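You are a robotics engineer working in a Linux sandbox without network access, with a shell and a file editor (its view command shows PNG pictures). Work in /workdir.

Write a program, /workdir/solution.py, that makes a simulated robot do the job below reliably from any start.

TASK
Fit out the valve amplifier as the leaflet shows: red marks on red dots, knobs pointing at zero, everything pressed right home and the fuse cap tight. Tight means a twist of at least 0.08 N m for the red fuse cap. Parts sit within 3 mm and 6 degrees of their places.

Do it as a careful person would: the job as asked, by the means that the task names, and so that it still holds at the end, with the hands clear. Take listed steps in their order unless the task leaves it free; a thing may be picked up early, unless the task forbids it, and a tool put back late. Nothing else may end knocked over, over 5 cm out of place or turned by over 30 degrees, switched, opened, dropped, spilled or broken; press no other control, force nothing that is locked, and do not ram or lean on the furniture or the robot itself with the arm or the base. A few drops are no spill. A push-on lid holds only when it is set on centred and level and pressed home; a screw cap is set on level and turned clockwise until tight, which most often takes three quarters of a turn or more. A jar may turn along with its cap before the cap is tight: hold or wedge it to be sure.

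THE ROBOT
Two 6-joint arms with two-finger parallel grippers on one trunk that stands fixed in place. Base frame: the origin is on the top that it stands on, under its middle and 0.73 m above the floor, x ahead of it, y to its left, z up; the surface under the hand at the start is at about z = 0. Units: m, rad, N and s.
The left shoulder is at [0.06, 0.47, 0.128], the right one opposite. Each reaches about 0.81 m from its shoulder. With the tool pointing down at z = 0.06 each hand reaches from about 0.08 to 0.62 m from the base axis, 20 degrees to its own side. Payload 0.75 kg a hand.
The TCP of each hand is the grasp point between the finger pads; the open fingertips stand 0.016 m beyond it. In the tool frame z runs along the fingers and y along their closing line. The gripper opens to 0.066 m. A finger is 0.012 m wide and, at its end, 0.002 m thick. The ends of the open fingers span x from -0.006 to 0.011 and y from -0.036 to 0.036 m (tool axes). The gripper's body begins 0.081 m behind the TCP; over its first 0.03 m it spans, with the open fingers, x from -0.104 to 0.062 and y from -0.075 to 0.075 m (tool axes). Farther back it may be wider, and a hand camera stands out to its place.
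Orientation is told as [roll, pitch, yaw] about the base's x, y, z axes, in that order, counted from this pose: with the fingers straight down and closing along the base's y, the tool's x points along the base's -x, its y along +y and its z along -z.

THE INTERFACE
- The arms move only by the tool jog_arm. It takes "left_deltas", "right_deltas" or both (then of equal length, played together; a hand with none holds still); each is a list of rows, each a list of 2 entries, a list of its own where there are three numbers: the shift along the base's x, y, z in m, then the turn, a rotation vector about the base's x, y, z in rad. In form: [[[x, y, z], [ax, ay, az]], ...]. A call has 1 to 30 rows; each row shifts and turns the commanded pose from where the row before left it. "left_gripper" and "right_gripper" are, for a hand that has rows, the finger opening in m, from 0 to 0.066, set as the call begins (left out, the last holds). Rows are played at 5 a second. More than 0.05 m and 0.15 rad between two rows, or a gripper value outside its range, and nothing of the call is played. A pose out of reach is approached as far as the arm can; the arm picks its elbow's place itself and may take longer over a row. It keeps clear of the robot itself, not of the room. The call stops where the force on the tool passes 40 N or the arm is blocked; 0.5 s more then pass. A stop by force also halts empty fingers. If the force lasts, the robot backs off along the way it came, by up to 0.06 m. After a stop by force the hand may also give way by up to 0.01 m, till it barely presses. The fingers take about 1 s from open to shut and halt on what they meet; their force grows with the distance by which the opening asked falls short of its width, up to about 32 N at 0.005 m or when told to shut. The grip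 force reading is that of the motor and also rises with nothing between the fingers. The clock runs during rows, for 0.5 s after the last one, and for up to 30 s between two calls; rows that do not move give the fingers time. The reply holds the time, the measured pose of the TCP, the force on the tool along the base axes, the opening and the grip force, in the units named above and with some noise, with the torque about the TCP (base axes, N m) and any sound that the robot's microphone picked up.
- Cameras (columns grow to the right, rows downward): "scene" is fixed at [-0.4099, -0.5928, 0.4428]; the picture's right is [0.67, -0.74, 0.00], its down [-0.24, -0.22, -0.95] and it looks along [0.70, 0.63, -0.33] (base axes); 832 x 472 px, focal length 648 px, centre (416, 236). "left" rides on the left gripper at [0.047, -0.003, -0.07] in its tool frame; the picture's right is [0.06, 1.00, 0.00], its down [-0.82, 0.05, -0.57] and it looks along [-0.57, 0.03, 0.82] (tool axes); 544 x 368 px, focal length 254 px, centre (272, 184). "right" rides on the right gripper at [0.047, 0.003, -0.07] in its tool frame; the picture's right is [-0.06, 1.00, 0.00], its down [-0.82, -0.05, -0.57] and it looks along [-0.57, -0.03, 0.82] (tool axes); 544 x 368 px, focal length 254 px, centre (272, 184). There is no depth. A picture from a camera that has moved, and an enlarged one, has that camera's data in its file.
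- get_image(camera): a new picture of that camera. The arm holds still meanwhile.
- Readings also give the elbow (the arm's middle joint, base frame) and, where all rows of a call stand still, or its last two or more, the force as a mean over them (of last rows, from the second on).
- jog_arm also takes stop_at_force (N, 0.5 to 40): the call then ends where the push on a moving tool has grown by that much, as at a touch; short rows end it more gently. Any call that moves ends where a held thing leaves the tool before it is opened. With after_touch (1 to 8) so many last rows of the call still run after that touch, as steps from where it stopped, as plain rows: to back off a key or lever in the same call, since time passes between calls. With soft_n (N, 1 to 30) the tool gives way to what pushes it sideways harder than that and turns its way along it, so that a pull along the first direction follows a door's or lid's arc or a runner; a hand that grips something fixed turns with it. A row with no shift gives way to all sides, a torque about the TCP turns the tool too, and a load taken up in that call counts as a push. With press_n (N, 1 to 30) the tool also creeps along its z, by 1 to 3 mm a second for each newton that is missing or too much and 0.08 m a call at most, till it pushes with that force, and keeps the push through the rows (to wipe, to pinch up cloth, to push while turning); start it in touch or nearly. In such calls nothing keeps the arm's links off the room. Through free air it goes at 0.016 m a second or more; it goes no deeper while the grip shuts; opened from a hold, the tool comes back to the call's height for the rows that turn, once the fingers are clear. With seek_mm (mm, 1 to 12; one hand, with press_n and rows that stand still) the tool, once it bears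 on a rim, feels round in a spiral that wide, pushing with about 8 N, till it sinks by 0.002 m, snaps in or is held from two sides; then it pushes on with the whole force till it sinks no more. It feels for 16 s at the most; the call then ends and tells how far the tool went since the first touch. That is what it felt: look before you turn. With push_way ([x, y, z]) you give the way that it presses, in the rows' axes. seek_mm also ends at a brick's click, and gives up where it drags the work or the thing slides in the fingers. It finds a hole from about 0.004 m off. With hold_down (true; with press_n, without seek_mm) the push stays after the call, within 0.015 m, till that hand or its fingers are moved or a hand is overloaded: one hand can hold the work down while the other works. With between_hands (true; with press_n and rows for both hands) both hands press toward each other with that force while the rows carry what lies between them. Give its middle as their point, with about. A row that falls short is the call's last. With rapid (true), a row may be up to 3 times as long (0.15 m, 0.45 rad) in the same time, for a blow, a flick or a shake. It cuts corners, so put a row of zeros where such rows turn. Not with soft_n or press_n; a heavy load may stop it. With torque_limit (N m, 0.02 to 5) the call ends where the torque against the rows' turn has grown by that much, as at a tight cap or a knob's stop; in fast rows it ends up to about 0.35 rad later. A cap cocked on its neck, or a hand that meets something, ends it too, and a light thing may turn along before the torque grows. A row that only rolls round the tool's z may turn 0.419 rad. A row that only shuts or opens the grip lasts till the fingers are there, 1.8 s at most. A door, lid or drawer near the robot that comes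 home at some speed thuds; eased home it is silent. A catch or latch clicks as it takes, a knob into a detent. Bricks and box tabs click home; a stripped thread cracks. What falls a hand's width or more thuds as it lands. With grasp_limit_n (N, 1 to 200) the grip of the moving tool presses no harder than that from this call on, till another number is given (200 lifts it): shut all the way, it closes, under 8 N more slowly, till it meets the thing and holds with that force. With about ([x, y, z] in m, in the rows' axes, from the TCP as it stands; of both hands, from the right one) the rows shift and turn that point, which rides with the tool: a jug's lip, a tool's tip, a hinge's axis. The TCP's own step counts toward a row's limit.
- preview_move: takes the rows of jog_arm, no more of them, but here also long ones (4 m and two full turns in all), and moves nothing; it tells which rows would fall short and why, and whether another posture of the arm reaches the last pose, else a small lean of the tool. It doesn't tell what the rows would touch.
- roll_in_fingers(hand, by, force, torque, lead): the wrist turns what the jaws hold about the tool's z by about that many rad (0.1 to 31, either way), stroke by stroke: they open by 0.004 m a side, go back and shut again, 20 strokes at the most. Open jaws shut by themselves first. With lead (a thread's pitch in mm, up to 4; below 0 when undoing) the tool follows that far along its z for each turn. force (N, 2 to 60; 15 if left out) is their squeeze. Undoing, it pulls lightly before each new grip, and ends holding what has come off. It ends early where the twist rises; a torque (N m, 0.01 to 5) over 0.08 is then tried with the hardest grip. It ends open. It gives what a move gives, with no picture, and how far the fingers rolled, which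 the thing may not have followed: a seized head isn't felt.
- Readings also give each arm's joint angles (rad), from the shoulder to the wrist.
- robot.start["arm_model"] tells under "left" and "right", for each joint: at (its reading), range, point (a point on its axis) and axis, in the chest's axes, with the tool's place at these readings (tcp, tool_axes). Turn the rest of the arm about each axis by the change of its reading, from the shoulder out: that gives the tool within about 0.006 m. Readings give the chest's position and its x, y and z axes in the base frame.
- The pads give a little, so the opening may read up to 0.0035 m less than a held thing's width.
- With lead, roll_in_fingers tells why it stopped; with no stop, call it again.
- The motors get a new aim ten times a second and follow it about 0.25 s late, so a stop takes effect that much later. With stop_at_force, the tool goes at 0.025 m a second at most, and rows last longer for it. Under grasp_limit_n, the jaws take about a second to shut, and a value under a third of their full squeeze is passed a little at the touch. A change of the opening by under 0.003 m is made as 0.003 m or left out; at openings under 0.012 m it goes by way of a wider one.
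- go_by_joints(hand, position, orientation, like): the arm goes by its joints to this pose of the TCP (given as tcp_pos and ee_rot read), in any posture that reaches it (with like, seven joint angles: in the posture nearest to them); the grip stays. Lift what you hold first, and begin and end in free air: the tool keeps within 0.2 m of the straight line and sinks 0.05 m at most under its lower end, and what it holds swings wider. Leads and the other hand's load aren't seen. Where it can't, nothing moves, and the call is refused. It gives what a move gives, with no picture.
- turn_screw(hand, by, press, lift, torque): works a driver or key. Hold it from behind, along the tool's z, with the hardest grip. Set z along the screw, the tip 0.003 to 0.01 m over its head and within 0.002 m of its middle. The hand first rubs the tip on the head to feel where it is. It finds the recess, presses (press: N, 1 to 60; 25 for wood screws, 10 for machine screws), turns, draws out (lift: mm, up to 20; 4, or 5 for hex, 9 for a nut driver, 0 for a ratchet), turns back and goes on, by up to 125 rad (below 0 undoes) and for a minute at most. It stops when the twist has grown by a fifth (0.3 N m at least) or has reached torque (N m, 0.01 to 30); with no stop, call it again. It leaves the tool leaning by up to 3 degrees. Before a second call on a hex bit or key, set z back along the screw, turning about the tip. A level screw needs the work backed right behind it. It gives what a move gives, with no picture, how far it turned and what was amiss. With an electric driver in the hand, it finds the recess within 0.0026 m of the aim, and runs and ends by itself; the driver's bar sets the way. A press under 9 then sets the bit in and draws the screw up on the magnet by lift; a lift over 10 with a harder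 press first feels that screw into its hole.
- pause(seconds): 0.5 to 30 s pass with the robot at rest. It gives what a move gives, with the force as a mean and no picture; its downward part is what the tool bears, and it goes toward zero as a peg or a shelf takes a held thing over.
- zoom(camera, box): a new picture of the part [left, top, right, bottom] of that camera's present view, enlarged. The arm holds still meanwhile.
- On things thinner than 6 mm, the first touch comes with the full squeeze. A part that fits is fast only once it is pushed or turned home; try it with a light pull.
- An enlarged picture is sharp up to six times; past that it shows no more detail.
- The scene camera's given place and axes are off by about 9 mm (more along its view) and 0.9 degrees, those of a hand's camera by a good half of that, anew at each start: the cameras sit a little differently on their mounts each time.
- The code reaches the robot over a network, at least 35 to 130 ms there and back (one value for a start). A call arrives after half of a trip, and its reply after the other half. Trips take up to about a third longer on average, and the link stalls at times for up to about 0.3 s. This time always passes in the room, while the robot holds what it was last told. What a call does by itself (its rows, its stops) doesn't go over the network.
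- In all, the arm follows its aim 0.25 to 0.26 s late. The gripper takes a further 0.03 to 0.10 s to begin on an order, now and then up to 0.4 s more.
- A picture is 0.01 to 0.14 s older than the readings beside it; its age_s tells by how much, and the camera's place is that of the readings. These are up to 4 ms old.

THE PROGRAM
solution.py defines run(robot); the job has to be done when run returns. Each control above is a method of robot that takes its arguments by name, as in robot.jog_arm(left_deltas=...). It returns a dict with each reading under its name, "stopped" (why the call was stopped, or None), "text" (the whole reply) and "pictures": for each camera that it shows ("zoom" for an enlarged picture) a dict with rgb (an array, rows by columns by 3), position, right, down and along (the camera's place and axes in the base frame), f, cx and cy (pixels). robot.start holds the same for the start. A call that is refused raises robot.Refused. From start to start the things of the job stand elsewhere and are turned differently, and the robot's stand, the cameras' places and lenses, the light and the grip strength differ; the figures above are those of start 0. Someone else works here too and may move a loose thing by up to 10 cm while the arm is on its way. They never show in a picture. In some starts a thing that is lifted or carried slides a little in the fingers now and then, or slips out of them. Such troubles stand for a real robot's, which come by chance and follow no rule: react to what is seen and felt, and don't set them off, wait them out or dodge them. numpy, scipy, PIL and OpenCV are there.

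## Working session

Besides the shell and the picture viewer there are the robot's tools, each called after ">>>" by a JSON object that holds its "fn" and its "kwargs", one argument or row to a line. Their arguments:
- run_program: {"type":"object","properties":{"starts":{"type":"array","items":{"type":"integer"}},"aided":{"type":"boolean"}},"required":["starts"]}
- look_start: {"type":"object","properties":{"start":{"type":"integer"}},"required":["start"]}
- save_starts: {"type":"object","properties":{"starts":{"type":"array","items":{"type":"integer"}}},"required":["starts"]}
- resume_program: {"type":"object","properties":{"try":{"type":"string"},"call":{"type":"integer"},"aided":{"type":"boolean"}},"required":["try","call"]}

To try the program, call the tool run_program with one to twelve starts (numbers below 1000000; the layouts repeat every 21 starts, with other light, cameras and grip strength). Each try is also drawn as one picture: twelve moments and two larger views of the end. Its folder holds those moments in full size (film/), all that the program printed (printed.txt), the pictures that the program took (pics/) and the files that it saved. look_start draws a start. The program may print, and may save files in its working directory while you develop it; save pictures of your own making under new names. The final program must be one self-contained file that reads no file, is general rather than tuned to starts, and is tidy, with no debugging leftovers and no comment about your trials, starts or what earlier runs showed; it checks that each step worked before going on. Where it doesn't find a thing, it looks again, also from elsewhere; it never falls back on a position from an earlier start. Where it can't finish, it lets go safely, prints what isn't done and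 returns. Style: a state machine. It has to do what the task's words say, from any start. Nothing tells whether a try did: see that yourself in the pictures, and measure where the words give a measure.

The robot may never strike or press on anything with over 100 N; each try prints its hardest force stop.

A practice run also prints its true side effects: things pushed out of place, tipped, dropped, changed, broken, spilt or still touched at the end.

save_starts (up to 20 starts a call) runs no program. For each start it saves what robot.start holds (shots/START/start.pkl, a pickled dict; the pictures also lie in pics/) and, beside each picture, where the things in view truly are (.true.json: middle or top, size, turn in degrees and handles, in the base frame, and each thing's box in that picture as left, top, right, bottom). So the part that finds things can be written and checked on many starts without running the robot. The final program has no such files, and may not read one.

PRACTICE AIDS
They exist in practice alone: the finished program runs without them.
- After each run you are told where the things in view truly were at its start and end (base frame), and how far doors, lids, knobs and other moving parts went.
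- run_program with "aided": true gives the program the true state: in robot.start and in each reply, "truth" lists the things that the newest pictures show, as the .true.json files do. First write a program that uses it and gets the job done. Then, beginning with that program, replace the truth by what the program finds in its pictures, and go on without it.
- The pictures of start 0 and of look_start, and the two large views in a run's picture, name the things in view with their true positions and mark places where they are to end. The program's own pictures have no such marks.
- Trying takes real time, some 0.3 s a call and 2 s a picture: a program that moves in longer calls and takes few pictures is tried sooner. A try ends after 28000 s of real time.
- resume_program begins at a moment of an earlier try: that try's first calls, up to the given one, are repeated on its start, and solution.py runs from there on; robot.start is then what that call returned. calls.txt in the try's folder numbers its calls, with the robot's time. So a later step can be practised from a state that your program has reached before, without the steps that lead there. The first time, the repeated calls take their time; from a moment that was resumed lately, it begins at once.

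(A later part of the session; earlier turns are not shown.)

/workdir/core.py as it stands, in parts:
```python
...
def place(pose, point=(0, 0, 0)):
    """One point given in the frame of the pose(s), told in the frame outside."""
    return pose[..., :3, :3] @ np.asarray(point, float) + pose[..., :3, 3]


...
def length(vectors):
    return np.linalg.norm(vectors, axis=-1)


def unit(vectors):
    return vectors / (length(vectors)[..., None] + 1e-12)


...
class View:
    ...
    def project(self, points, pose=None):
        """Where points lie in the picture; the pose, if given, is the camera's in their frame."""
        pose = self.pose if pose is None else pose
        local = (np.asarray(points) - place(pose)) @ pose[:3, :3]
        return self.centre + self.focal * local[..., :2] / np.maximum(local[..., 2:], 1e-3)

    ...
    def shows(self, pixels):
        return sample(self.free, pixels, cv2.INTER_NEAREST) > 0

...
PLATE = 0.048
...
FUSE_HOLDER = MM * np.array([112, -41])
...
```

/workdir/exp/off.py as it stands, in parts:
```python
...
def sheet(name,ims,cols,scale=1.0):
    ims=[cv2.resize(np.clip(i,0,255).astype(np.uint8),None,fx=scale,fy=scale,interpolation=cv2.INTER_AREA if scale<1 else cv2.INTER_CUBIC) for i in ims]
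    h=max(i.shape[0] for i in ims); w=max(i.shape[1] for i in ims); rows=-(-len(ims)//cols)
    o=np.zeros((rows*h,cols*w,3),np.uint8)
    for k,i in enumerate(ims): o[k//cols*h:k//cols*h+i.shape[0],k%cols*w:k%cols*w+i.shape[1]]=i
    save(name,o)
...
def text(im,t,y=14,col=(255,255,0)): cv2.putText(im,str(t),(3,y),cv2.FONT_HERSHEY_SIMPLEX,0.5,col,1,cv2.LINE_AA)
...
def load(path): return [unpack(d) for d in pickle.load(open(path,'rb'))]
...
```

```bash
cd /workdir && cat src/54_shapes.py src/56_fitting.py src/60_looking.py src/70_cell.py
```

```text
# ------------------------------------------------------------------------------------------------
# What the things look like. Each is a set of convex pieces, sizes in mm. A part's frame has z up
# and its mark toward -y, and its origin in the face that it sits on when it is home.
# ------------------------------------------------------------------------------------------------

# How a piece differs from what is round it, as weights of log R, G and B; None: in any way.
LOOKS = {"dark": (0.0, -0.5, -0.5), "bright": (0.4, 0.4, 0.2), "red": (0.7, -0.7, 0.0),
         "blue": (-0.7, 0.0, 0.7), "wood": (1.0, 0.0, -1.0), "cream": (1.1, 1.1, -1.7), "any": None}


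class Piece:
    def __init__(self, corners, look, weight=1.0, opaque=True):
        self.corners, self.look, self.weight = MM * np.array(corners, float), look, weight
        self.faces = None
        if opaque:
            self.faces = np.unique(ConvexHull(self.corners).equations.round(6), axis=0)

    def hides(self, eye, points):
        """Whether the piece lies between the eye and each of the points."""
        start = self.faces[:, :3] @ eye + self.faces[:, 3] + 0.15 * MM
        slope = (points - eye) @ self.faces[:, :3].T
        share = -start / np.where(slope == 0, 1e-12, slope)
        return np.where(slope < 0, share, 0).max(1) < np.where(slope >= 0, share, 1).min(1).clip(max=1)


def lathe(profile, x=0.0, y=0.0, sides=32):
    """The corners of a round piece; the profile lists heights and radii."""
    return [[x + r * np.cos(a), y + r * np.sin(a), z] for z, r in profile for a in circle(sides)]


def brick(xs, ys, zs):
    return list(itertools.product(xs, ys, zs))


def bar(start, end, radius):
    solid = rod(start, end, radius)
    return moved(solid.pose, lathe([(-solid.half[2], radius), (solid.half[2], radius)], sides=12))


def pins(places, depth=16, radius=1.55):
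    return [Piece(lathe([(-depth, 0.5), (2.5 - depth, radius), (0, radius)], *place / MM, sides=12), "bright", 0.7)
            for place in places]


def red_rib(radius, bottom, top):
    return Piece(brick((-2, 2), (-radius - 0.6, -radius + 0.2), (bottom, top)), "red", 3.0)


def mica(height):
    return Piece(lathe([(height - 0.35, 11), (height + 0.35, 11)]), "bright", 0.7, opaque=False)


def glass(profile):
    return Piece(lathe(profile), "any", 0.4, opaque=False)


@dataclass(eq=False)
class Shape:
    """The body looks the same all round its z axis, if there are marks; the marks tell its turn."""
    body: list
    marks: list = field(default_factory=list)

    @property
    def pieces(self):
        return self.body + self.marks

    @property
    def corners(self):
        return np.vstack([piece.corners for piece in self.pieces])

    @property
    def middle(self):
        return (self.corners.min(0) + self.corners.max(0)) / 2


def knob_shape(radius):
    return Shape([Piece(lathe([(0, radius + 1.7), (2.5, radius + 1.7)]), "cream"),
                  Piece(lathe([(2.5, radius), (17.8, radius), (19, radius - 1.2)]), "cream", 0.7),
                  Piece(lathe([(19, radius - 1.2)]), "bright", opaque=False)],
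                 [Piece(brick((-0.8, 0.8), (-radius + 0.5, -1), (19, 19.15)), "dark", 3.0),
                  Piece(brick((-0.8, 0.8), (-radius - 0.3, -radius), (3, 18)), "dark", 2.0)])


def guard_shape():
    feet = [(-77, -28), (77, -28), (77, 28), (-77, 28)]
    return Shape([Piece(bar((*foot, 0), (*foot, 104.5), 3.5), "dark") for foot in feet]
                 + [Piece(bar((*a, z), (*b, z), 1.8), "dark", 0.5) for a, b in zip(feet, feet[1:] + feet[:1])
                    for z in (26, 52, 78)]
                 + [Piece(brick((-81, 81), (-31.5, 31.5), (104.5, 106.5)), "dark"),
                    Piece(brick((-24, 24), (-6, 6), (118, 132)), "wood", 3.0)]
                 + [Piece(brick((x - 3, x + 3), (-23, 23), (106.5,)), "bright", 0.5, opaque=False)
                    for x in np.arange(-5.5, 6) * 11.85]
                 + pins(MM * np.array(feet), 11, 2.0))


VALVE_BASE = Piece(lathe([(0, 14.4), (0.8, 15.2), (20, 15.2)]), "dark", 1.5)
SMALL_VALVE_SHAPE = Shape([VALVE_BASE, glass([(20, 13.4), (24, 14), (62, 14), (69, 11), (73, 3)]), mica(31.5), mica(54)],
                          [red_rib(15.2, 2, 14), *pins(VALVE_PINS)])
LARGE_VALVE_SHAPE = Shape([VALVE_BASE, glass([(20, 13.5), (48, 18.8), (55, 19.4), (64, 16.8), (72, 13.3)]),
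                           glass([(72, 13.3), (81, 12.5), (88, 8), (91, 2)]), mica(30), mica(72)],
                          [red_rib(15.2, 2, 14), *pins(VALVE_PINS)])
CAPACITOR_SHAPE = Shape([Piece(lathe([(0, 14.6), (0.8, 15.4), (14, 15.4)]), "dark"),
                         Piece(lathe([(14, 16.8), (60, 16.8), (62, 15)]), "blue")],
                        [red_rib(15.4, 1, 13), *pins(CAPACITOR_PINS)])
FUSE_SHAPE = Shape([Piece(lathe([(0, 3.15), (32, 3.15)], sides=16), "any")])
CAP_SHAPE = Shape([Piece(lathe([(0, 10.8), (20.5, 10.8), (22, 9.5)]), "red")])
LARGE_KNOB_SHAPE, SMALL_KNOB_SHAPE, GUARD_SHAPE = knob_shape(15.8), knob_shape(10.8), guard_shape()

BLOCK_TOP, FUSE_BLOCK_TOP = 21 * MM, 16 * MM
BLOCK_HOLES = MM * np.array([[x, y, 21] for x in (-33, 33) for y in (-33, 33)])
VALVE_BLOCK_SHAPE = Shape([Piece(brick((-62, 62), (-62, 62), (0, 21)), "wood")]
                          + [Piece(lathe([(21, 13)], x, y), "dark", opaque=False) for x, y, _ in BLOCK_HOLES / MM])
FUSE_BLOCK_SHAPE = Shape([Piece(brick((-20, 20), (-20, 20), (0, 16)), "wood"),
                          Piece(brick((-20, 20), (-20, 20), (16,)), "bright", opaque=False)])
# ------------------------------------------------------------------------------------------------
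# Fitting a shape's outlines to the edges in pictures
# ------------------------------------------------------------------------------------------------

CLEAR_EDGE = 0.12


@dataclass
class Outline:
    """Points on the outlines of pieces: in the room, in the picture, and their outward normals."""
    points: np.ndarray
    pixels: np.ndarray
    normals: np.ndarray
    owners: np.ndarray


def outline(view, pieces, pose, spacing, hiders=None, floor=-1.0):
    """The outlines that the view can show of the pieces, but for what lies below the floor."""
    camera = inverse(pose) @ view.pose
    points, normals, owners = [], [], []
    for index, piece in enumerate(pieces):
        pixels = view.project(piece.corners, camera)
        ring = cv2.convexHull(pixels.astype(np.float32), returnPoints=False).ravel()
        ring = np.append(ring, ring[0])
        depth = np.maximum((piece.corners[ring] - place(camera)) @ camera[:3, 2], 0.02)
        sides = np.diff(pixels[ring], axis=0)
        run = np.concatenate([[0], np.cumsum(length(sides) * (depth[1:] + depth[:-1]) / 2 / view.focal + 1e-9)])
        count = max(4, int(run[-1] / spacing))
        marks = (np.arange(count) + 0.5) * run[-1] / count
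        side = np.searchsorted(run, marks) - 1
        share = ((marks - run[side]) / (run[side + 1] - run[side]))[:, None]
        points.append(piece.corners[ring[side]] * (1 - share) + piece.corners[ring[side + 1]] * share)
        normals.append(unit(sides[side][:, ::-1] * [1, -1]))
        owners.append(np.full(count, index))
    points, normals, owners = np.vstack(points), np.vstack(normals), np.concatenate(owners)
    placed = moved(pose, points)
    pixels = view.project(placed)
    seen = view.shows(pixels) & (placed[:, 2] > floor)
    for piece in pieces if hiders is None else hiders:
        if piece.faces is not None and seen.any():
            seen[seen] = ~piece.hides(place(camera), points[seen])
    return Outline(placed[seen], pixels[seen], normals[seen], owners[seen])


def contrast(pieces, owners, drops):
    """How well the changes of log colour from inside to outside (n x ... x 3) suit each piece's look."""
    weights = np.float32([LOOKS[piece.look] or (0, 0, 0) for piece in pieces])[owners]
    weights = weights.reshape(len(owners), *[1] * (drops.ndim - 2), 3)
    return np.where(weights.any(-1), (drops * weights).sum(-1), length(drops) * 0.7)


def edge_candidates(view, pieces, line, reach):
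    """For each outline point the strongest few edges across it: their distances (m) and strengths."""
    scale = view.focal / np.maximum((line.points - place(view.pose)) @ view.pose[:3, 2], 0.02)
    step = max(0.7, np.median(scale) * reach / 14)
    count = int(np.median(scale) * reach / step) + 4
    steps = np.arange(-count, count + 1) * step
    across = line.pixels[:, None] + steps[:, None] * line.normals[:, None]
    along = line.normals[:, None, ::-1] * [-1, 1] * np.maximum(1, 0.4 * MM * scale)[:, None, None]
    profile = sum(sample(view.logs(step * 0.7), across + k * along) for k in (-1, 0, 1)) / 3
    drops = (profile[:, :-4] + 2 * profile[:, 1:-3] - 2 * profile[:, 3:-1] - profile[:, 4:]) / 3
    response = contrast(pieces, line.owners, drops) * view.shows_well(across[:, 2:-2])
    before, at, after = response[:, :-2], response[:, 1:-1], response[:, 2:]
    strength = np.where((at > before) & (at >= after) & (at > 0), at ** 2 / (at ** 2 + CLEAR_EDGE ** 2), 0)
    offsets = (steps[3:-3] + peak_offset(before, at, after) * step) / scale[:, None]
    best = np.argsort(-strength, 1)[:, :5]
    return np.take_along_axis(offsets, best, 1), np.take_along_axis(strength, best, 1), scale


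@dataclass
class Fit:
    """A fitted pose; support tells for each piece what share of its outline lay on edges."""
    pose: np.ndarray
    score: float = 0.0
    support: np.ndarray = None
    amount: np.ndarray = None


def fit_outlines(views, pieces, pose, frame, doubt, reaches, floor=-1.0, start=None):
    """Fits the pieces to the views' edges.

    The pose is what is expected, within doubt (six numbers, in the frame); the search begins at
    start, or there, and reaches less far in each round.
    """
    x = np.zeros(6) if start is None else numbers(inverse(frame) @ start @ inverse(pose) @ frame)
    weights = np.array([piece.weight for piece in pieces])
    spacing = max(1.2 * MM, length(np.ptp(np.vstack([piece.corners for piece in pieces]), axis=0)) / 60)
    for reach in reaches:
        current = frame @ motion(x)
        rows = []
        for view in views:
            line = outline(view, pieces, current @ inverse(frame) @ pose, spacing, floor=floor)
            if len(line.owners) >= 4:
                offsets, strengths, scale = edge_candidates(view, pieces, line, reach)
                local = moved(inverse(current), line.points)
                nudged = [view.project(moved(frame @ motion(x + 1e-5 * nudge), local)) for nudge in np.eye(6)]
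                slopes = np.einsum("knd,nd->nk", nudged - line.pixels, line.normals) / 1e-5 / scale[:, None]
                rows.append((offsets, strengths, slopes, line.owners, np.maximum(0.2 * MM, 0.6 / scale)))
        if not rows:
            return Fit(pose, 0.0, np.zeros(len(pieces)), np.zeros(len(pieces)))
        offsets, strengths, slopes, owners, noise = map(np.concatenate, zip(*rows))
        change = np.zeros(6)
        for share in np.geomspace(1 / 2, 1 / 6, 8):
            blur = np.maximum(noise, reach * share)
            belief = strengths * np.exp(-0.5 * ((offsets - (slopes @ change)[:, None]) / blur[:, None]) ** 2)
            total = belief.sum(1) + 1e-9
            trust = 0.3 * weights[owners] * total / (total + 0.15) / blur ** 2
            normal = slopes.T @ (slopes * trust[:, None]) + np.diag(1 / np.square(doubt))
            change = np.linalg.solve(normal, slopes.T @ (trust * (belief * offsets).sum(1) / total)
                                     - x / np.square(doubt))
        x = x + change
    misses = (offsets - (slopes @ change)[:, None]) / (1.6 * noise[:, None])
    hits = (strengths * np.exp(-0.5 * misses ** 2)).max(1)
    amount = np.bincount(owners, minlength=len(pieces)) * spacing
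    support = np.bincount(owners, hits, len(pieces)) * spacing / (amount + 1e-9)
    score = (support * amount) @ weights / (amount @ weights)
    return Fit(frame @ motion(x) @ inverse(frame) @ pose, score, support, amount)


def scan_outline(view, pieces, poses, shifts, cell, hiders=None, floor=-1.0, spacing=None):
    """How strongly edges support each pose moved by each shift: poses by shifts, in metres of outline."""
    weights = np.array([piece.weight for piece in pieces])
    spacing = spacing or 1.5 * cell
    scale = view.focal / length(place(poses[0]) - place(view.pose))
    step = max(1.0, 0.7 * cell * scale)
    logs = view.logs(0.6 * step)
    scores = np.zeros((len(poses), len(shifts)))
    for index, pose in enumerate(poses):
        line = outline(view, pieces, pose, spacing, hiders, floor)
        if len(line.owners):
            pixels = view.project(line.points[:, None] + shifts)
            normals = step * line.normals[:, None]
            drop = contrast(pieces, line.owners, sample(logs, pixels - normals) - sample(logs, pixels + normals))
            gain = drop * np.abs(drop) / (drop ** 2 + CLEAR_EDGE ** 2) * view.shows_well(pixels)
            scores[index] = spacing * weights[line.owners] @ (np.maximum(gain, -0.3) - 0.15)
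    return scores


def best_turn(views, shape, pose, floor=-1.0, turns=circle(72)):
    """The pose turned about its own z so that the marks fit best."""
    poses = pose @ turn("z", turns)
    scores = sum(scan_outline(view, shape.marks, poses, np.zeros((1, 3)), 0.8 * MM, shape.pieces, floor)[:, 0]
                 for view in views)
    return poses[scores.argmax()]
# ------------------------------------------------------------------------------------------------
# Where to look from, and finding out how the arms and cameras truly sit
# ------------------------------------------------------------------------------------------------

# Things are looked at this far above the picture's middle, where the fingers are not in the way.
SIGHT_LINE = turn("x", 23 * DEG)
UNCALIBRATED, CALIBRATED = (0.03, 0.08), (1.5 * MM, 0.005)


def vantages(arm, target, distances, tilts, azimuths=circle(12), rolls=circle(12)):
    """Postures in reach that look at the target, with the distance, tilt and azimuth of each."""
    distance, tilt, azimuth, roll = grid(distances, tilts, azimuths, rolls)
    cameras = (shift(target) @ pointing(azimuth, tilt, roll) @ shift(-distance[:, None] * UP)
               @ inverse(SIGHT_LINE))
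    joints = arm.solve(cameras @ inverse(arm.mount), margin=0.06)
    good = np.isfinite(joints[:, 0])
    return joints[good], distance[good], tilt[good], azimuth[good]


def in_sight(arm, joints, points):
    """For each posture, which points show in the picture beside the open fingers."""
    local = moved(inverse(tool_pose(arm.side, joints) @ arm.mount), points)
    across, down = np.moveaxis(local[..., :2] / np.maximum(local[..., 2:], 1e-3), -1, 0)
    inside = (np.abs(across) < 0.98) & (np.abs(down) < 0.67)
    return inside & ((down < -0.24) | (np.abs(across - 0.04) < 0.26 + 0.3 * np.maximum(down, 0)))


def calibrate(arms, sightings, chassis):
    """Fits the joints' offsets and the cameras' mounts to sightings of the chassis.

    A sighting is a view and the camera's pose in the chassis frame. The chassis lies flat on the
    table and stays put from one sighting to the next, but for a jump when someone moves it.
    Returns how far each sighting disagrees, in mm.
    """
    mounts = [arm.given_mount for arm in arms]
    owners = np.array([arms.index(view.arm) for view, _ in sightings])
    motors = np.array([view.motors for view, _ in sightings])
    seen = inverse(np.array([camera for _, camera in sightings])) @ shift(UP * PLATE)
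    level = shift(UP * PLATE)
    weights = np.array([1, 1, 1, 0.25, 0.25, 0.25]) / MM
    spread = np.tile([0.05, 0.02, 0.02, 0.06, 0.04, 0.06, 0.004, 0.004, 0.008, 0.012, 0.012, 0.012], len(arms))

    def plates(x):
        poses = np.empty_like(seen)
        for index, (arm, own) in enumerate(zip(arms, x.reshape(-1, 12))):
            mine = owners == index
            poses[mine] = tool_pose(arm.side, motors[mine] + own[:6]) @ mounts[index] @ motion(own[6:]) @ seen[mine]
        return inverse(chassis @ level) @ poses

    def misses(x, scale):
        errors = numbers(plates(x)) * weights
        groups = [errors[:, 2:5]] + [(errors[step:] - errors[:-step])[:, [0, 1, 5]] / 2 for step in (1, 2, 3)]
        softened = [group / (1 + (group ** 2).sum(1, keepdims=True) / scale ** 2) ** 0.45 for group in groups]
        return np.concatenate([group.ravel() / 0.4 for group in softened] + [x / spread])

    x = np.zeros(12 * len(arms))
    for scale in (30, 8, 3, 1.5):
        x = least_squares(misses, x, x_scale=spread, args=(scale,), method="lm").x
    for arm, mount, own in zip(arms, mounts, x.reshape(-1, 12)):
        arm.offsets, arm.mount = own[:6], mount @ motion(own[6:])
    return length((numbers(plates(x)) * weights)[:, 2:5])


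def flattened(pose):
    return on_table(pose[0, 3], pose[1, 3], heading(pose))
# ------------------------------------------------------------------------------------------------
# The work cell: both arms and what is known about the things round them
# ------------------------------------------------------------------------------------------------

class Cell:
    def __init__(self, robot):
        self.link = Link(robot)
        self.arms = [Arm(self.link, name) for name in SIDES]
        self.chassis = None
        self.unknown = [box([-0.1, -0.7, 0], [0.8, 0.7, 0.15]), box([0.52, -0.25, 0], [0.8, 0.36, 0.27])]

    def other(self, arm):
        return self.arms[1 - self.arms.index(arm)]

    def solids(self, arm):
        return [TABLE, *ROBOT_BODY, *WORK_LIMITS, *self.unknown, *arm_solids(self.other(arm))]

    def go(self, arm, goal, gap=None, load=None, pace=1.0):
        """Takes the arm through free space to the goal joints."""
        width = arm.gap if gap is None else max(gap, arm.gap)
        for path in itertools.islice(routes(arm, goal, self.solids(arm), width, load), 4):
            if arm.can_follow(path):
                return arm.follow(path, pace, gap)
        raise Setback(f"no free way for the {arm.name} arm")

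    def go_to_best(self, arm, postures, costs, margin=0.025, load=None):
        """Goes to the cheapest free posture that there is a way to; returns its index."""
        order = np.argsort(costs)
        failures = 0
        for batch in np.array_split(order, len(order) // 60 + 1):
            room = arm_clearance(arm, postures[batch], self.solids(arm), arm.gap, load)
            for index in batch[room > margin]:
                try:
                    self.go(arm, postures[index], load=load)
                    return index
                except Setback:
                    failures += 1
                    if failures == 5:
                        raise
        raise Setback(f"no free posture for the {arm.name} arm")

    def park(self, arm):
        rest = np.array([0.15 * -arm.side, -0.6, 1.85, 0, 1.7, 0]) + arm.offsets
        if np.abs(arm.joints - rest)[:3].max() > 0.1:
            self.go(arm, rest)

    def discover_chassis(self, arm):
        """Looks over the middle of the table, from one place after another, till the chassis shows."""
        for x, y in ((0.34, 0.0), (0.42, 0.05), (0.25, 0.0), (0.34, 0.15), (0.34, -0.15)):
            joints, _, tilt, _ = vantages(arm, [x, y, PLATE], [0.36], DEG * np.array([10, 20, 30]))
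            area = plane(x + np.linspace(-0.15, 0.15, 5), y + np.linspace(-0.2, 0.2, 5), PLATE).reshape(-1, 3)
            self.go_to_best(arm, joints, 0.1 * travel(arm.joints, joints) + tilt - 3 * in_sight(arm, joints, area).mean(1))
            chassis, seen = search_chassis(arm.look(), UNCALIBRATED, (0.92, 1.0, 1.08))
            if len(seen) >= 12:
                return flattened(chassis)
        raise Setback("the chassis is nowhere to be seen")

    def sight_chassis(self, arm, wanted=9):
        """Sightings of the chassis from postures as unlike each other as can be."""
        chassis = self.chassis if self.chassis is not None else self.discover_chassis(arm)
        joints, _, tilt, _ = vantages(arm, place(chassis, [-0.035, 0, PLATE]), [0.25, 0.31, 0.38],
                                      DEG * np.array([8, 20, 32, 42]), circle(16), circle(16))
        shown = in_sight(arm, joints, moved(chassis, SPOT_PLACES)).mean(1)
        sightings, visited = [], [arm.joints]
        for _ in range(2 * wanted):
            novelty = np.min([length((joints - other) * [3, 2, 2, 2, 2, 0.5]) for other in visited], 0)
            costs = 0.15 * travel(arm.joints, joints) - novelty + 6 * np.maximum(0.85 - shown, 0)
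            visited.append(joints[self.go_to_best(arm, joints, costs)])
            view = arm.look(moved(chassis, SPOT_PLACES), 0.045)
            found, seen = search_chassis(view, UNCALIBRATED, (0.92, 1.0, 1.08))
            if len(seen) >= 20:
                sightings.append((view, inverse(found) @ view.pose))
                chassis = self.chassis = flattened(found)
            if len(sightings) == wanted:
                return sightings
        raise Setback(f"the {arm.name} camera saw the chassis too seldom")

    def calibrate(self):
        sightings = []
        for arm in self.arms:
            self.park(self.other(arm))
            sightings += self.sight_chassis(arm)
        errors = calibrate(self.arms, sightings, self.chassis)
        view, camera = sightings[-1]
        self.chassis = flattened(tool_pose(view.arm.side, view.motors + view.arm.offsets) @ view.arm.mount @ inverse(camera))
        return sightings, errors

    def survey(self, arm):
        """Views that together cover the arm's half of the table."""
        cells = plane(np.arange(0.0, 0.58, 0.03), arm.side * np.arange(-0.06, 0.5, 0.03), 0.02).reshape(-1, 3)
        cells = cells[np.min([solid.distance(cells) for solid in ROBOT_BODY], 0) > 0]
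        joints = np.vstack([vantages(arm, [x, arm.side * y, 0], [0.36], DEG * np.array([5, 18, 30]), circle(6))[0]
                            for x in (0.08, 0.2, 0.32, 0.44, 0.52) for y in (0.05, 0.2, 0.35)])
        sight = place(tool_pose(arm.side, joints) @ arm.mount)[:, None] - cells
        covers = in_sight(arm, joints, cells) & (unit(sight)[..., 2] > np.cos(42 * DEG))
        need, views = np.ones(len(cells)), []
        while (need == 1).mean() > 0.02 and len(views) < 8:
            index = self.go_to_best(arm, joints, 3 * travel(arm.joints, joints) - covers @ need)
            views.append(arm.look())
            need[covers[index]] *= 0.15
        return views
```

```bash
cd /workdir && cat exp/dev.py exp/off.py exp/collect.py exp/t5.py; ls exp runs runs/014_start3 start0/pics; cat shots/0/pics/*scene.true.json | head -150
```

```text
import sys; sys.path[:0]=['/workdir']
import numpy as np, pickle, time, builtins
np.set_printoptions(precision=2,suppress=True,linewidth=200)
_f=None
def P(*a):
    global _f
    if _f is None: _f=open('log.txt','w')
    builtins.print(*a,file=_f,flush=True)
def slim(r): return {k:v for k,v in r.items() if k not in('pictures','arm_model')}
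class Spy:
    """wraps the robot: logs all calls, keeps truth"""
    def __init__(s,robot): s.r=robot; s.start=robot.start; s.Refused=robot.Refused; s.calls=[]; s.truth={}; s.note(robot.start); s.hook=None
    def note(s,r):
        by={}
        for t in r.get('truth') or []: by.setdefault(t['name'],[]).append(t)
        s.truth.update(by); s.fresh=by
    def __getattr__(s,name):
        f=getattr(s.r,name)
        def g(**k):
            r=f(**k); s.calls.append((name,k,slim(r))); s.note(r)
            if s.hook: s.hook(name,k,r)
            return r
        return g
    def save(s): pickle.dump(s.calls,open('calls.pkl','wb'))
def pack(v,**k):
    return dict(rgb=v.rgb.astype(np.uint8),focal=v.focal,centre=v.centre,size=v.size,name=v.arm.name,motors=v.motors,opening=v.opening,tool=v.tool,pose=v.pose,free=v.free,**k)
def guarded(f):
    import traceback
    def run(robot):
        robot=Spy(robot)
        try: f(robot)
        except Exception: P(traceback.format_exc()); builtins.print('EXC',traceback.format_exc().splitlines()[-1])
        finally: robot.save()
    return run
import sys; sys.path[:0]=['/workdir','/workdir/exp']
from core import *
import pickle, time, json, glob
from PIL import Image
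np.set_printoptions(precision=2,suppress=True,linewidth=200)
class FakeRobot:
    def __init__(s,start): s.start=start
def arms_for(start):
    link=Link(FakeRobot(start)); return link,{n:Arm(link,n) for n in SIDES}
def save(name,im): Image.fromarray(np.clip(im,0,255).astype(np.uint8)).save('/workdir/v/'+name)
def sheet(name,ims,cols,scale=1.0):
    ims=[cv2.resize(np.clip(i,0,255).astype(np.uint8),None,fx=scale,fy=scale,interpolation=cv2.INTER_AREA if scale<1 else cv2.INTER_CUBIC) for i in ims]
    h=max(i.shape[0] for i in ims); w=max(i.shape[1] for i in ims); rows=-(-len(ims)//cols)
    o=np.zeros((rows*h,cols*w,3),np.uint8)
    for k,i in enumerate(ims): o[k//cols*h:k//cols*h+i.shape[0],k%cols*w:k%cols*w+i.shape[1]]=i
    save(name,o)
def dots(im,px,col=(255,0,255),r=1):
    for p in np.reshape(px,(-1,2)):
        if np.abs(p).max()<5000: cv2.circle(im,(int(p[0]*16),int(p[1]*16)),int(r*16),col,-1 if r<=1.5 else 1,cv2.LINE_AA,4)
def text(im,t,y=14,col=(255,255,0)): cv2.putText(im,str(t),(3,y),cv2.FONT_HERSHEY_SIMPLEX,0.5,col,1,cv2.LINE_AA)
def u8(v): return np.ascontiguousarray(np.clip(v.rgb,0,255).astype(np.uint8))
class _A:
    def __init__(s,n): s.name=n; s.side=SIDES[n]
def unpack(d):
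    v=View.__new__(View); v.__dict__.update(d); v.rgb=d['rgb'].astype(np.float32); v.arm=_A(d['name']); v.smoothed={}; v.inner=cv2.erode(v.free,np.ones((7,7),np.uint8),borderValue=0); return v
def load(path): return [unpack(d) for d in pickle.load(open(path,'rb'))]
def rect(v,T,xr,yr,ppm=6,gamma=0.7,gridstep=5):
    """plane z=0 of pose T, mm ranges; x right, y up"""
    xs=np.arange(xr[0]*ppm,xr[1]*ppm)/ppm; ys=np.arange(yr[1]*ppm,yr[0]*ppm,-1)/ppm
    im=sample(v.rgb,v.project(moved(T,plane(xs*MM,ys*MM,0.0))),cv2.INTER_CUBIC)
    im=np.ascontiguousarray(np.clip(255*(np.clip(im,0,255)/255)**gamma*1.1,0,255).astype(np.uint8)); o=im.copy()
    for x in range(-300,300,gridstep):
        if xr[0]<x<xr[1]:
            c=int((x-xr[0])*ppm); cv2.line(o,(c,0),(c,im.shape[0]),(0,255,255) if x%(2*gridstep)==0 else (0,120,160),1)
            if x%(2*gridstep)==0: cv2.putText(im,str(x),(c+1,10),0,0.35,(255,255,0),1,cv2.LINE_AA); cv2.putText(o,str(x),(c+1,10),0,0.35,(255,255,0),1,cv2.LINE_AA)
        if yr[0]<x<yr[1]:
            c=int((yr[1]-x)*ppm); cv2.line(o,(0,c),(im.shape[1],c),(0,255,255) if x%(2*gridstep)==0 else (0,120,160),1)
            if x%(2*gridstep)==0: cv2.putText(im,str(x),(1,c-1),0,0.35,(255,255,0),1,cv2.LINE_AA); cv2.putText(o,str(x),(1,c-1),0,0.35,(255,255,0),1,cv2.LINE_AA)
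    return cv2.addWeighted(im,0.7,o,0.3,0)

COL={'dark':(0,255,0),'bright':(0,200,255),'red':(255,255,0),'blue':(255,255,0),'wood':(0,80,255),'cream':(255,0,255),'any':(255,0,255)}
def overlay(v,pieces,pose,floor=-1,im=None,gamma=0.75):
    if im is None: im=np.ascontiguousarray((255*(v.rgb/255)**gamma).astype(np.uint8))
    L=outline(v,pieces,pose,1.5*MM,floor=floor)
    for p,o in zip(L.pixels,L.owners): dots(im,p,COL[pieces[o].look],0.7)
    return im
import sys; sys.path[:0]=['/workdir','/workdir/exp']
from core import *
from dev import *
@guarded
def run(robot):
    c=Cell(robot); out=[]; t0=time.process_time()
    S,err=c.calibrate(); P('err',err,'cpu',time.process_time()-t0,'t',c.link.readings['t'])
    for a in c.arms: P(a.name,a.offsets*1000,numbers(inverse(a.given_mount)@a.mount)*1000)
    for v,cam in S:
        v.tool=tool_pose(v.arm.side,v.motors+v.arm.offsets); v.pose=v.tool@v.arm.mount
        P(v.arm.name,v.motors,numbers(v.pose@inverse(cam))*1000); out.append(pack(v,tag='cal',cam=cam))
    P(robot.truth['amplifier chassis'])
    for a in c.arms[::-1]:
        c.park(c.other(a)); allt=[]
        robot.hook=lambda n,k,r: allt.append(r['truth']) if n=='get_image' else None
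        V=c.survey(a); robot.hook=None; P('survey',len(V),'t',c.link.readings['t'],time.process_time()-t0)
        out+=[pack(v,tag='survey',truth=t) for v,t in zip(V,allt)]
        things={}
        for t in sum(allt,[]): things[t['name'],round(t['centre'][0],2),round(t['centre'][1],2)]=t
        for t in things.values():
            if not any(w in t['name'] for w in('valve','fuse','knob','capac')) or t['centre'][1]*a.side<0: continue
            r=max(t['size'])/2
            for tilt in(5,40,55):
                J,_,tl,az=vantages(a,t['centre'],[0.27 if tilt<50 else 0.33],DEG*np.array([tilt,tilt-10]))
                try: c.go_to_best(a,J,0.2*travel(a.joints,J)-3*tl+(0 if tilt<50 else np.cos(az-last)),margin=0.01)
                except Setback as e: P(t['name'],e); continue
                d=t['centre']-place(a.tool@a.mount); last=np.arctan2(d[1],d[0])
                v=a.look([t['centre']],r+0.012); out.append(pack(v,tag=t['name'],thing=t,truth=sum(robot.fresh.values(),[])))
    P('t',c.link.readings['t'],time.process_time()-t0)
    pickle.dump(out,open('views.pkl','wb')); pickle.dump([(a.offsets,a.mount) for a in c.arms],open('cal.pkl','wb')); robot.save()
from off import *
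V=load('/workdir/runs/014_start2/views.pkl')+load('/workdir/runs/014_start3/views.pkl')
SH={'small valve':SMALL_VALVE_SHAPE,'large valve':LARGE_VALVE_SHAPE,'blue can capacitor':CAPACITOR_SHAPE,'red fuse cap':CAP_SHAPE,'large cream knob':LARGE_KNOB_SHAPE,'small cream knob':SMALL_KNOB_SHAPE,'valve guard':GUARD_SHAPE,'beech valve block':VALVE_BLOCK_SHAPE,'beech fuse block':FUSE_BLOCK_SHAPE,'ceramic fuse':FUSE_SHAPE}
ims=[]
for v in V:
    if v.tag not in SH: continue
    t=v.thing; sh=SH[v.tag]; c=np.array(t['centre']); t0=time.time()
    lying=t['tilt']>45
    base=(turn('x',np.pi/2) if lying else np.eye(4))@shift(-sh.middle*[0,0,1])
    yaws=circle(36) if lying else circle(36)[:18] if 'guard' in v.tag else circle(48)[:12] if 'block' in v.tag else [0]
    poses=shift(c)@turn('z',yaws)@base
    g=np.arange(-12,13,2)*MM; shifts=plane(g,g,0.0).reshape(-1,3)
    floor=0.0205 if 'valve' in v.tag and not lying and 'block' not in v.tag and 'guard' not in v.tag else 0.016 if v.tag=='ceramic fuse' else -1
    S=scan_outline(v,sh.body,poses,shifts,2*MM,floor=floor); i,j=np.unravel_index(S.argmax(),S.shape)
    pose=shift(shifts[j])@poses[i]; t1=time.time()
    fr=shift(place(pose,sh.middle))@turn('z',yaws[i]); doubt=[0.01,0.01,0.0007,0.015,1e-4 if lying and 'guard' not in v.tag else 0.01,0.2]
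    f=fit_outlines([v],sh.body,pose,fr,doubt,(5*MM,3*MM,1.5*MM),floor)
    if sh.marks:
        pose=best_turn([v],sh,f.pose,floor); doubt[4]=0.1 if lying else 0.01
        f=fit_outlines([v],sh.pieces,pose,fr,doubt,(1.5*MM,MM),floor)
    d=place(f.pose,sh.middle*[0,0,1])-c
    print(v.tag[:16].ljust(16),'%.2f'%f.score,d*1000,'mark',f.pose[:3,1]*-1,f.support[:7],'%.2f %.2f'%(t1-t0,time.time()-t1))
    im=overlay(v,sh.pieces,f.pose,floor); text(im,'%s %.2f'%(v.tag,f.score)); ims.append(im[:,60:-60])
sheet('a.png',ims[33:65],8,0.58)
exp:
__pycache__
ch0.pkl
ch0.py
ch1.py
collect.py
dev.py
em.py
em2.py
em3.py
em4.py
em5.py
fr.py
fr2.py
off.py
t1.py
t2.py
t3.py
t4.py
t5.py
views.pkl
xl.py

runs:
003_start2
004_start5
005_start5
006_start14
006_start5
006_start6
007_start5
007_start9
008_start3
008_start8
009_start3
010_start3
011_start3
012_start2
012_start3
013_start2
014_start2
014_start3

runs/014_start3:
cal.pkl
calls.pkl
calls.txt
film
film.png
log.txt
pics
printed.txt
solution.py
views.pkl

start0/pics:
000_left.json
000_left.png
000_right.json
000_right.png
000_scene.json
000_scene.png
{"time_s": 0.0, "things": [{"name": "amplifier chassis", "centre": [0.266, -0.027, 0.048], "size": [0.304, 0.154, 0.095], "yaw": 5.0, "tilt": 0, "foot_top_z": [0.0, 0.095], "box": [316, 249, 520, 396]}, {"name": "ceramic fuse", "centre": [0.212, -0.198, 0.021], "size": [0.006, 0.006, 0.032], "yaw": -58.0, "tilt": 0, "foot_top_z": [0.005, 0.037], "box": [496, 367, 502, 385]}, {"name": "small valve", "centre": [0.262, 0.395, 0.015], "size": [0.031, 0.031, 0.089], "yaw": -65.0, "tilt": 91, "foot_top_z": [-0.004, 0.034], "box": [248, 250, 275, 273]}, {"name": "small valve", "centre": [0.2, 0.278, 0.015], "size": [0.031, 0.031, 0.089], "yaw": -8.0, "tilt": 91, "foot_top_z": [-0.004, 0.034],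 "box": [255, 274, 282, 301]}, {"name": "large valve", "centre": [0.355, 0.233, 0.059], "size": [0.039, 0.039, 0.107], "yaw": -102.0, "tilt": 0, "foot_top_z": [0.005, 0.112], "box": [339, 220, 361, 270]}, {"name": "blue can capacitor", "centre": [0.47, 0.301, 0.017], "size": [0.034, 0.034, 0.078], "yaw": -174.0, "tilt": 90, "foot_top_z": [0.0, 0.034], "box": [354, 235, 385, 257]}, {"name": "red fuse cap", "centre": [0.202, -0.296, 0.011], "size": [0.022, 0.022, 0.022], "yaw": 122.0, "tilt": 0, "foot_top_z": [0.0, 0.022], "box": [552, 408, 573, 434]}, {"name": "large cream knob", "centre": [0.06, 0.183, 0.01], "size": [0.035, 0.035, 0.019], "yaw": -142.0, "tilt": 0, "foot_top_z": [0.0, 0.019], "box": [215, 324, 238, 346]}, {"name": "valve guard", "centre": [0.38, -0.244, 0.032], "size": [0.162, 0.064, 0.143], "yaw": 57.0, "tilt": 90, "foot_top_z": [0.0, 0.064], "box": [523, 293, 631, 393]}, {"name": "beech fuse block", "centre": [0.212, -0.198, 0.008], "size": [0.04, 0.04, 0.016], "yaw": -58.0, "tilt": 0, "foot_top_z": [0.0, 0.016], "box": [481, 374, 515, 404]}, {"name": "beech valve block", "centre": [0.321, 0.265, 0.011], "size": [0.124, 0.124, 0.021], "yaw": -87.0, "tilt": 0, "foot_top_z": [0.0, 0.021], "box": [277, 253, 373, 297]}, {"name": "leaflet", "centre": [0.584, 0.02, 0.133], "size": [0.42, 0.193, 0.265], "yaw": -90.0, "tilt": 0, "foot_top_z": [0.0, 0.265], "box": [401, 120, 652, 321]}, {"name": "green dotted key", "centre": [0.365, -0.398, 0.009], "size": [0.022, 0.14, 0.018], "yaw": -89.0, "tilt": 0, "foot_top_z": [0.0, 0.018], "box": [670, 368, 719, 427]}]}
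```

View /workdir/start0/pics/000_scene.png

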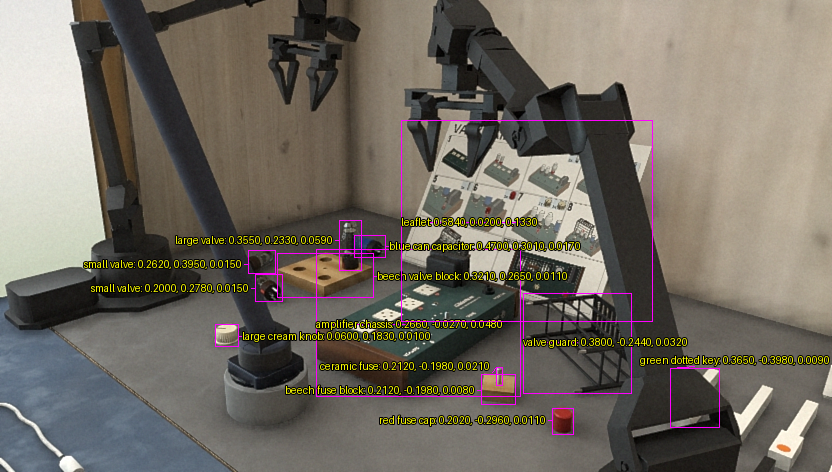

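View /workdir/runs/014_start3/film.png

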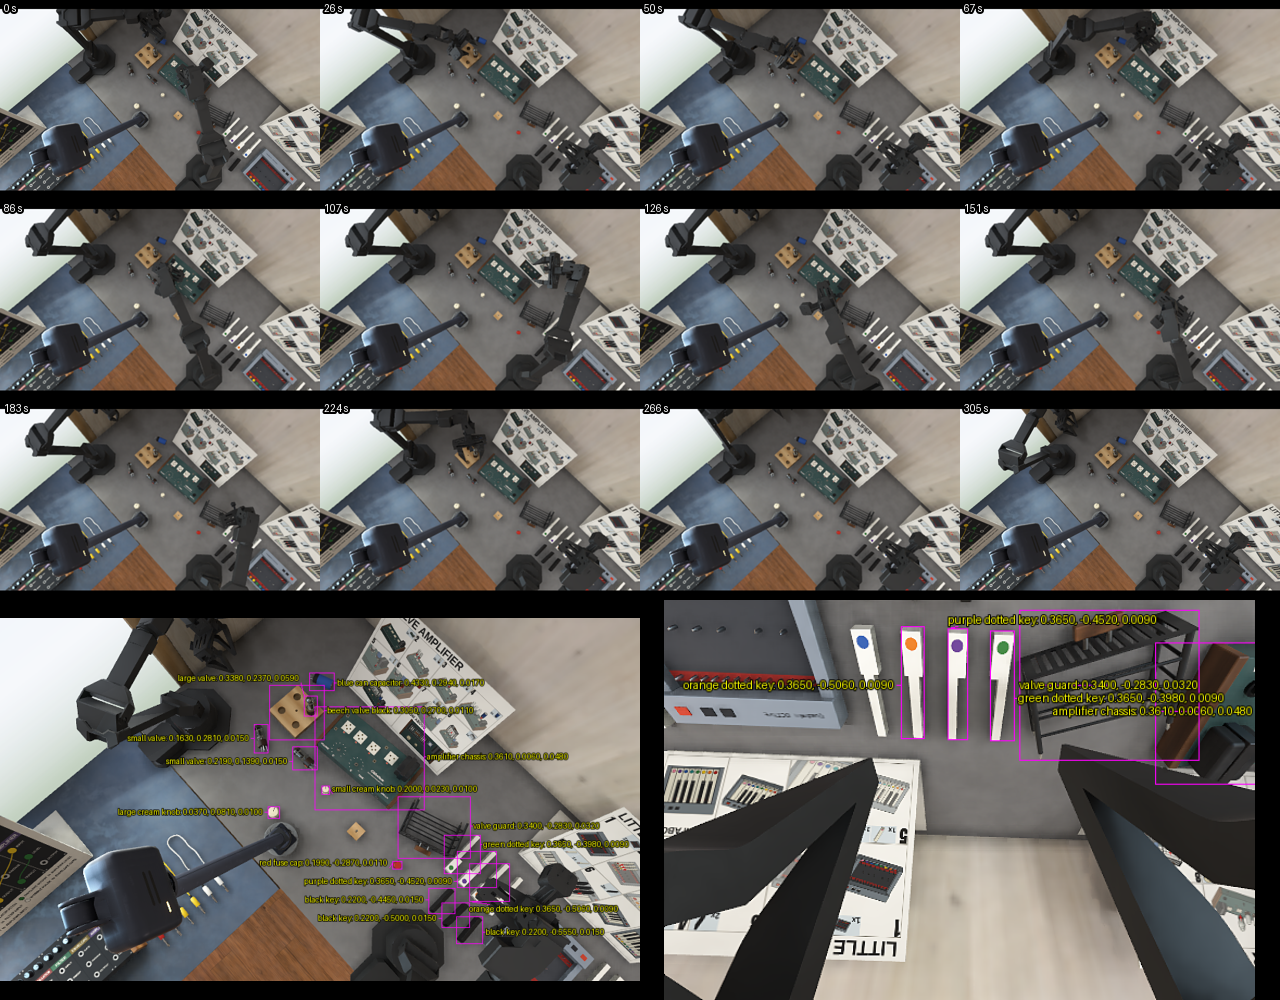

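```bash
cd /workdir && python3 - <<'E'
import json,glob
for s in range(21):
    T={}
    for f in glob.glob(f'shots/{s}/pics/*.true.json'):
        for t in json.load(open(f))['things']:
            T[(t['name'],tuple(t['centre']))]=t
    ab={'amplifier chassis':'CH','ceramic fuse':'fu','small valve':'sv','large valve':'lv','blue can capacitor':'cp','red fuse cap':'cap','large cream knob':'K','small cream knob':'k','valve guard':'G','beech valve block':'B','leaflet':'L'}
    o=[]
    for n in ab:
        for (m,c),t in T.items():
            if m==n: o.append('%s(%d,%d%s)'%(ab[n],c[0]*1000,c[1]*1000,(',y%d'%t['yaw'] if n in('amplifier chassis','valve guard','leaflet') else '')+('L' if t['tilt']>45 else '')))
    print(s,' '.join(o))
E
```

```text
0 CH(266,-27,y5) fu(212,-198) sv(262,395L) sv(200,278L) lv(355,233) cp(470,301L) cap(202,-296) K(60,183) G(380,-244,y57L) B(321,265) L(584,20,y-90)
1 CH(405,61,y-91) fu(235,-33) sv(374,458L) sv(177,303L) lv(466,329) cp(259,253L) cap(283,-178) K(103,105) k(163,105) G(470,-245,y2L) B(435,364) L(634,70,y-90)
2 CH(345,3,y-91) sv(396,388L) sv(100,224L) lv(401,251L) cp(126,342L) cap(259,-341) K(97,93) k(161,131) G(369,-283,y-92) B(305,270) L(569,119,y-87)
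3 CH(361,6,y-85) sv(163,281L) sv(219,139L) lv(338,237) cp(433,294L) cap(199,-287) K(37,81) k(200,23) G(340,-283,y-70L) B(305,270) L(582,29,y-91)
4 CH(341,4,y-91) fu(160,-57) sv(167,332L) sv(272,237) lv(407,259L) cp(34,187L) cap(236,-302) K(110,46) k(213,149) G(383,-273,y-135L) B(305,270) L(584,20,y-90)
5 CH(387,84,y-85) sv(379,384) sv(381,318) lv(447,320) cp(188,268L) cap(361,-117) K(93,44) k(194,127) G(498,-187,y-179L)
6 CH(422,25,y-87) sv(322,303) sv(255,263L) lv(388,237) cp(470,246L) K(213,178) k(210,6) G(455,-263,y112L) B(355,270) L(634,20,y-90)
7 CH(327,-1,y-89) fu(133,-151) sv(324,374L) sv(270,218) lv(430,278L) cp(85,281L) K(146,211) k(129,53) G(368,-276,y-92L) B(303,251) L(575,20,y-90)
8 CH(380,16,y-87) fu(244,-161) sv(389,411L) sv(206,275L) lv(390,274L) cp(53,193L) cap(227,-236) k(133,29) G(445,-304,y-7L) B(305,270) L(584,20,y-90)
9 CH(370,34,y-87) fu(236,-165) sv(269,352L) sv(272,237) lv(338,237) cp(426,285L) cap(237,-225) K(142,205) k(215,-41) G(386,-279,y91L) B(305,270) L(578,41,y-87)
10 CH(393,65,y-83) fu(259,-9) sv(379,338) sv(378,272) lv(444,270) cp(537,355L) cap(312,-231) K(85,102) k(194,144) G(554,-223,y-2L) B(412,304) L(611,89,y-87)
11 CH(287,-48,y180) fu(226,-184) sv(112,283L) sv(256,197) lv(416,218L) cp(379,340L) cap(238,-282) K(101,109) G(376,-271,y135L) B(290,229) L(584,20,y-90)
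12 CH(364,12,y-85) sv(309,285) sv(308,219) lv(482,257L) cp(137,49L) cap(246,-241) K(210,195) k(180,-44) G(497,-279,y142L) B(342,252) L(624,46,y-90)
13 CH(320,20,y-90) sv(180,363L) lv(377,288) cp(445,116L) cap(252,-269) K(113,-10) k(194,-24) G(396,-254,y114L) B(331,296) L(584,20,y-90)
14 CH(250,-15,y0) sv(111,287L) sv(290,246) lv(406,228L) cp(293,134L) cap(174,-249) K(68,120) k(162,105) G(398,-275,y127L) B(317,284) L(563,61,y-90)
15 CH(368,-73,y0) fu(375,-223) sv(171,263L) sv(244,254L) lv(474,257L) cp(439,378L) cap(174,-169) K(290,155) k(143,81) G(232,-325,y-18L) B(355,270) L(634,20,y-90)
16 CH(341,22,y-91) sv(149,250L) sv(214,202L) lv(338,237) cp(376,391L) cap(310,-311) K(86,103) k(185,10) G(459,-259,y60L) B(305,270) L(575,89,y-92)
17 CH(362,9,y-90) fu(226,-199) sv(385,405L) sv(272,237) lv(406,265L) cp(109,317L) cap(244,-265) k(113,158) G(373,-283,y-85L) B(305,270) L(567,34,y-91)
18 CH(275,38,y89) sv(135,244L) sv(272,237) lv(407,245L) cp(406,78L) cap(174,-286) K(72,74) k(158,129) G(368,-278,y71L) B(305,270) L(574,72,y-92)
19 CH(299,33,y-93) sv(166,326L) sv(272,237) lv(442,244L) cp(440,45L) cap(159,-233) K(100,58) k(166,-16) G(386,-245,y-98L) B(305,270) L(584,20,y-90)
20 CH(297,28,y177) fu(225,-120) sv(370,362) sv(215,295L) lv(325,158L) cp(132,306L) cap(196,-212) K(166,201) k(69,86) G(324,-228,y-96L) B(374,315) L(578,-27,y-91)
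```

```bash
cd /workdir && ls v runs/003_start2/pics runs/004_start5/pics | head -80; cd exp && cat > t6.py <<'E'
from off import *
V=load('/workdir/runs/014_start2/views.pkl')+load('/workdir/runs/014_start3/views.pkl')
ims=[]
for v in V:
    if v.tag!='cal': continue
    v.pose=v.cam
    px=v.project(np.array([*FUSE_HOLDER,PLATE+0.008]))
    if not v.shows(px): continue
    d=np.array([*FUSE_HOLDER,PLATE+0.008])-place(v.pose); r=int(0.024*v.focal/length(d))
    M=np.float32([[120/r,0,120-px[0]*120/r],[0,120/r,120-px[1]*120/r]])
    im=cv2.warpAffine((255*(v.rgb/255)**0.6).astype(np.uint8),M,(240,240),flags=cv2.INTER_CUBIC); text(im,'%d %.1f'%(np.degrees(np.arccos(-unit(d)[2])),v.focal/length(d)/1000)); ims.append(im)
sheet('a.png',ims[:15],5)
E
python3 t6.py
```

```text
runs/003_start2/pics:
000_left.json
000_left.png
000_right.json
000_right.png
000_scene.json
000_scene.png

runs/004_start5/pics:
000_left.json
000_left.png
000_right.json
000_right.png
000_scene.json
000_scene.png
001_zoom.json
001_zoom.png
002_zoom.json
002_zoom.png
003_zoom.json
003_zoom.png
004_zoom.json
004_zoom.png
005_zoom.json
005_zoom.png
006_zoom.json
006_zoom.png
007_zoom.json
007_zoom.png
008_zoom.json
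008_zoom.png
009_zoom.json
009_zoom.png
010_zoom.json
010_zoom.png
011_zoom.json
011_zoom.png

v:
a.png
b.png
scenes0.png
scenes12.png
scenes18.png
scenes6.png
```

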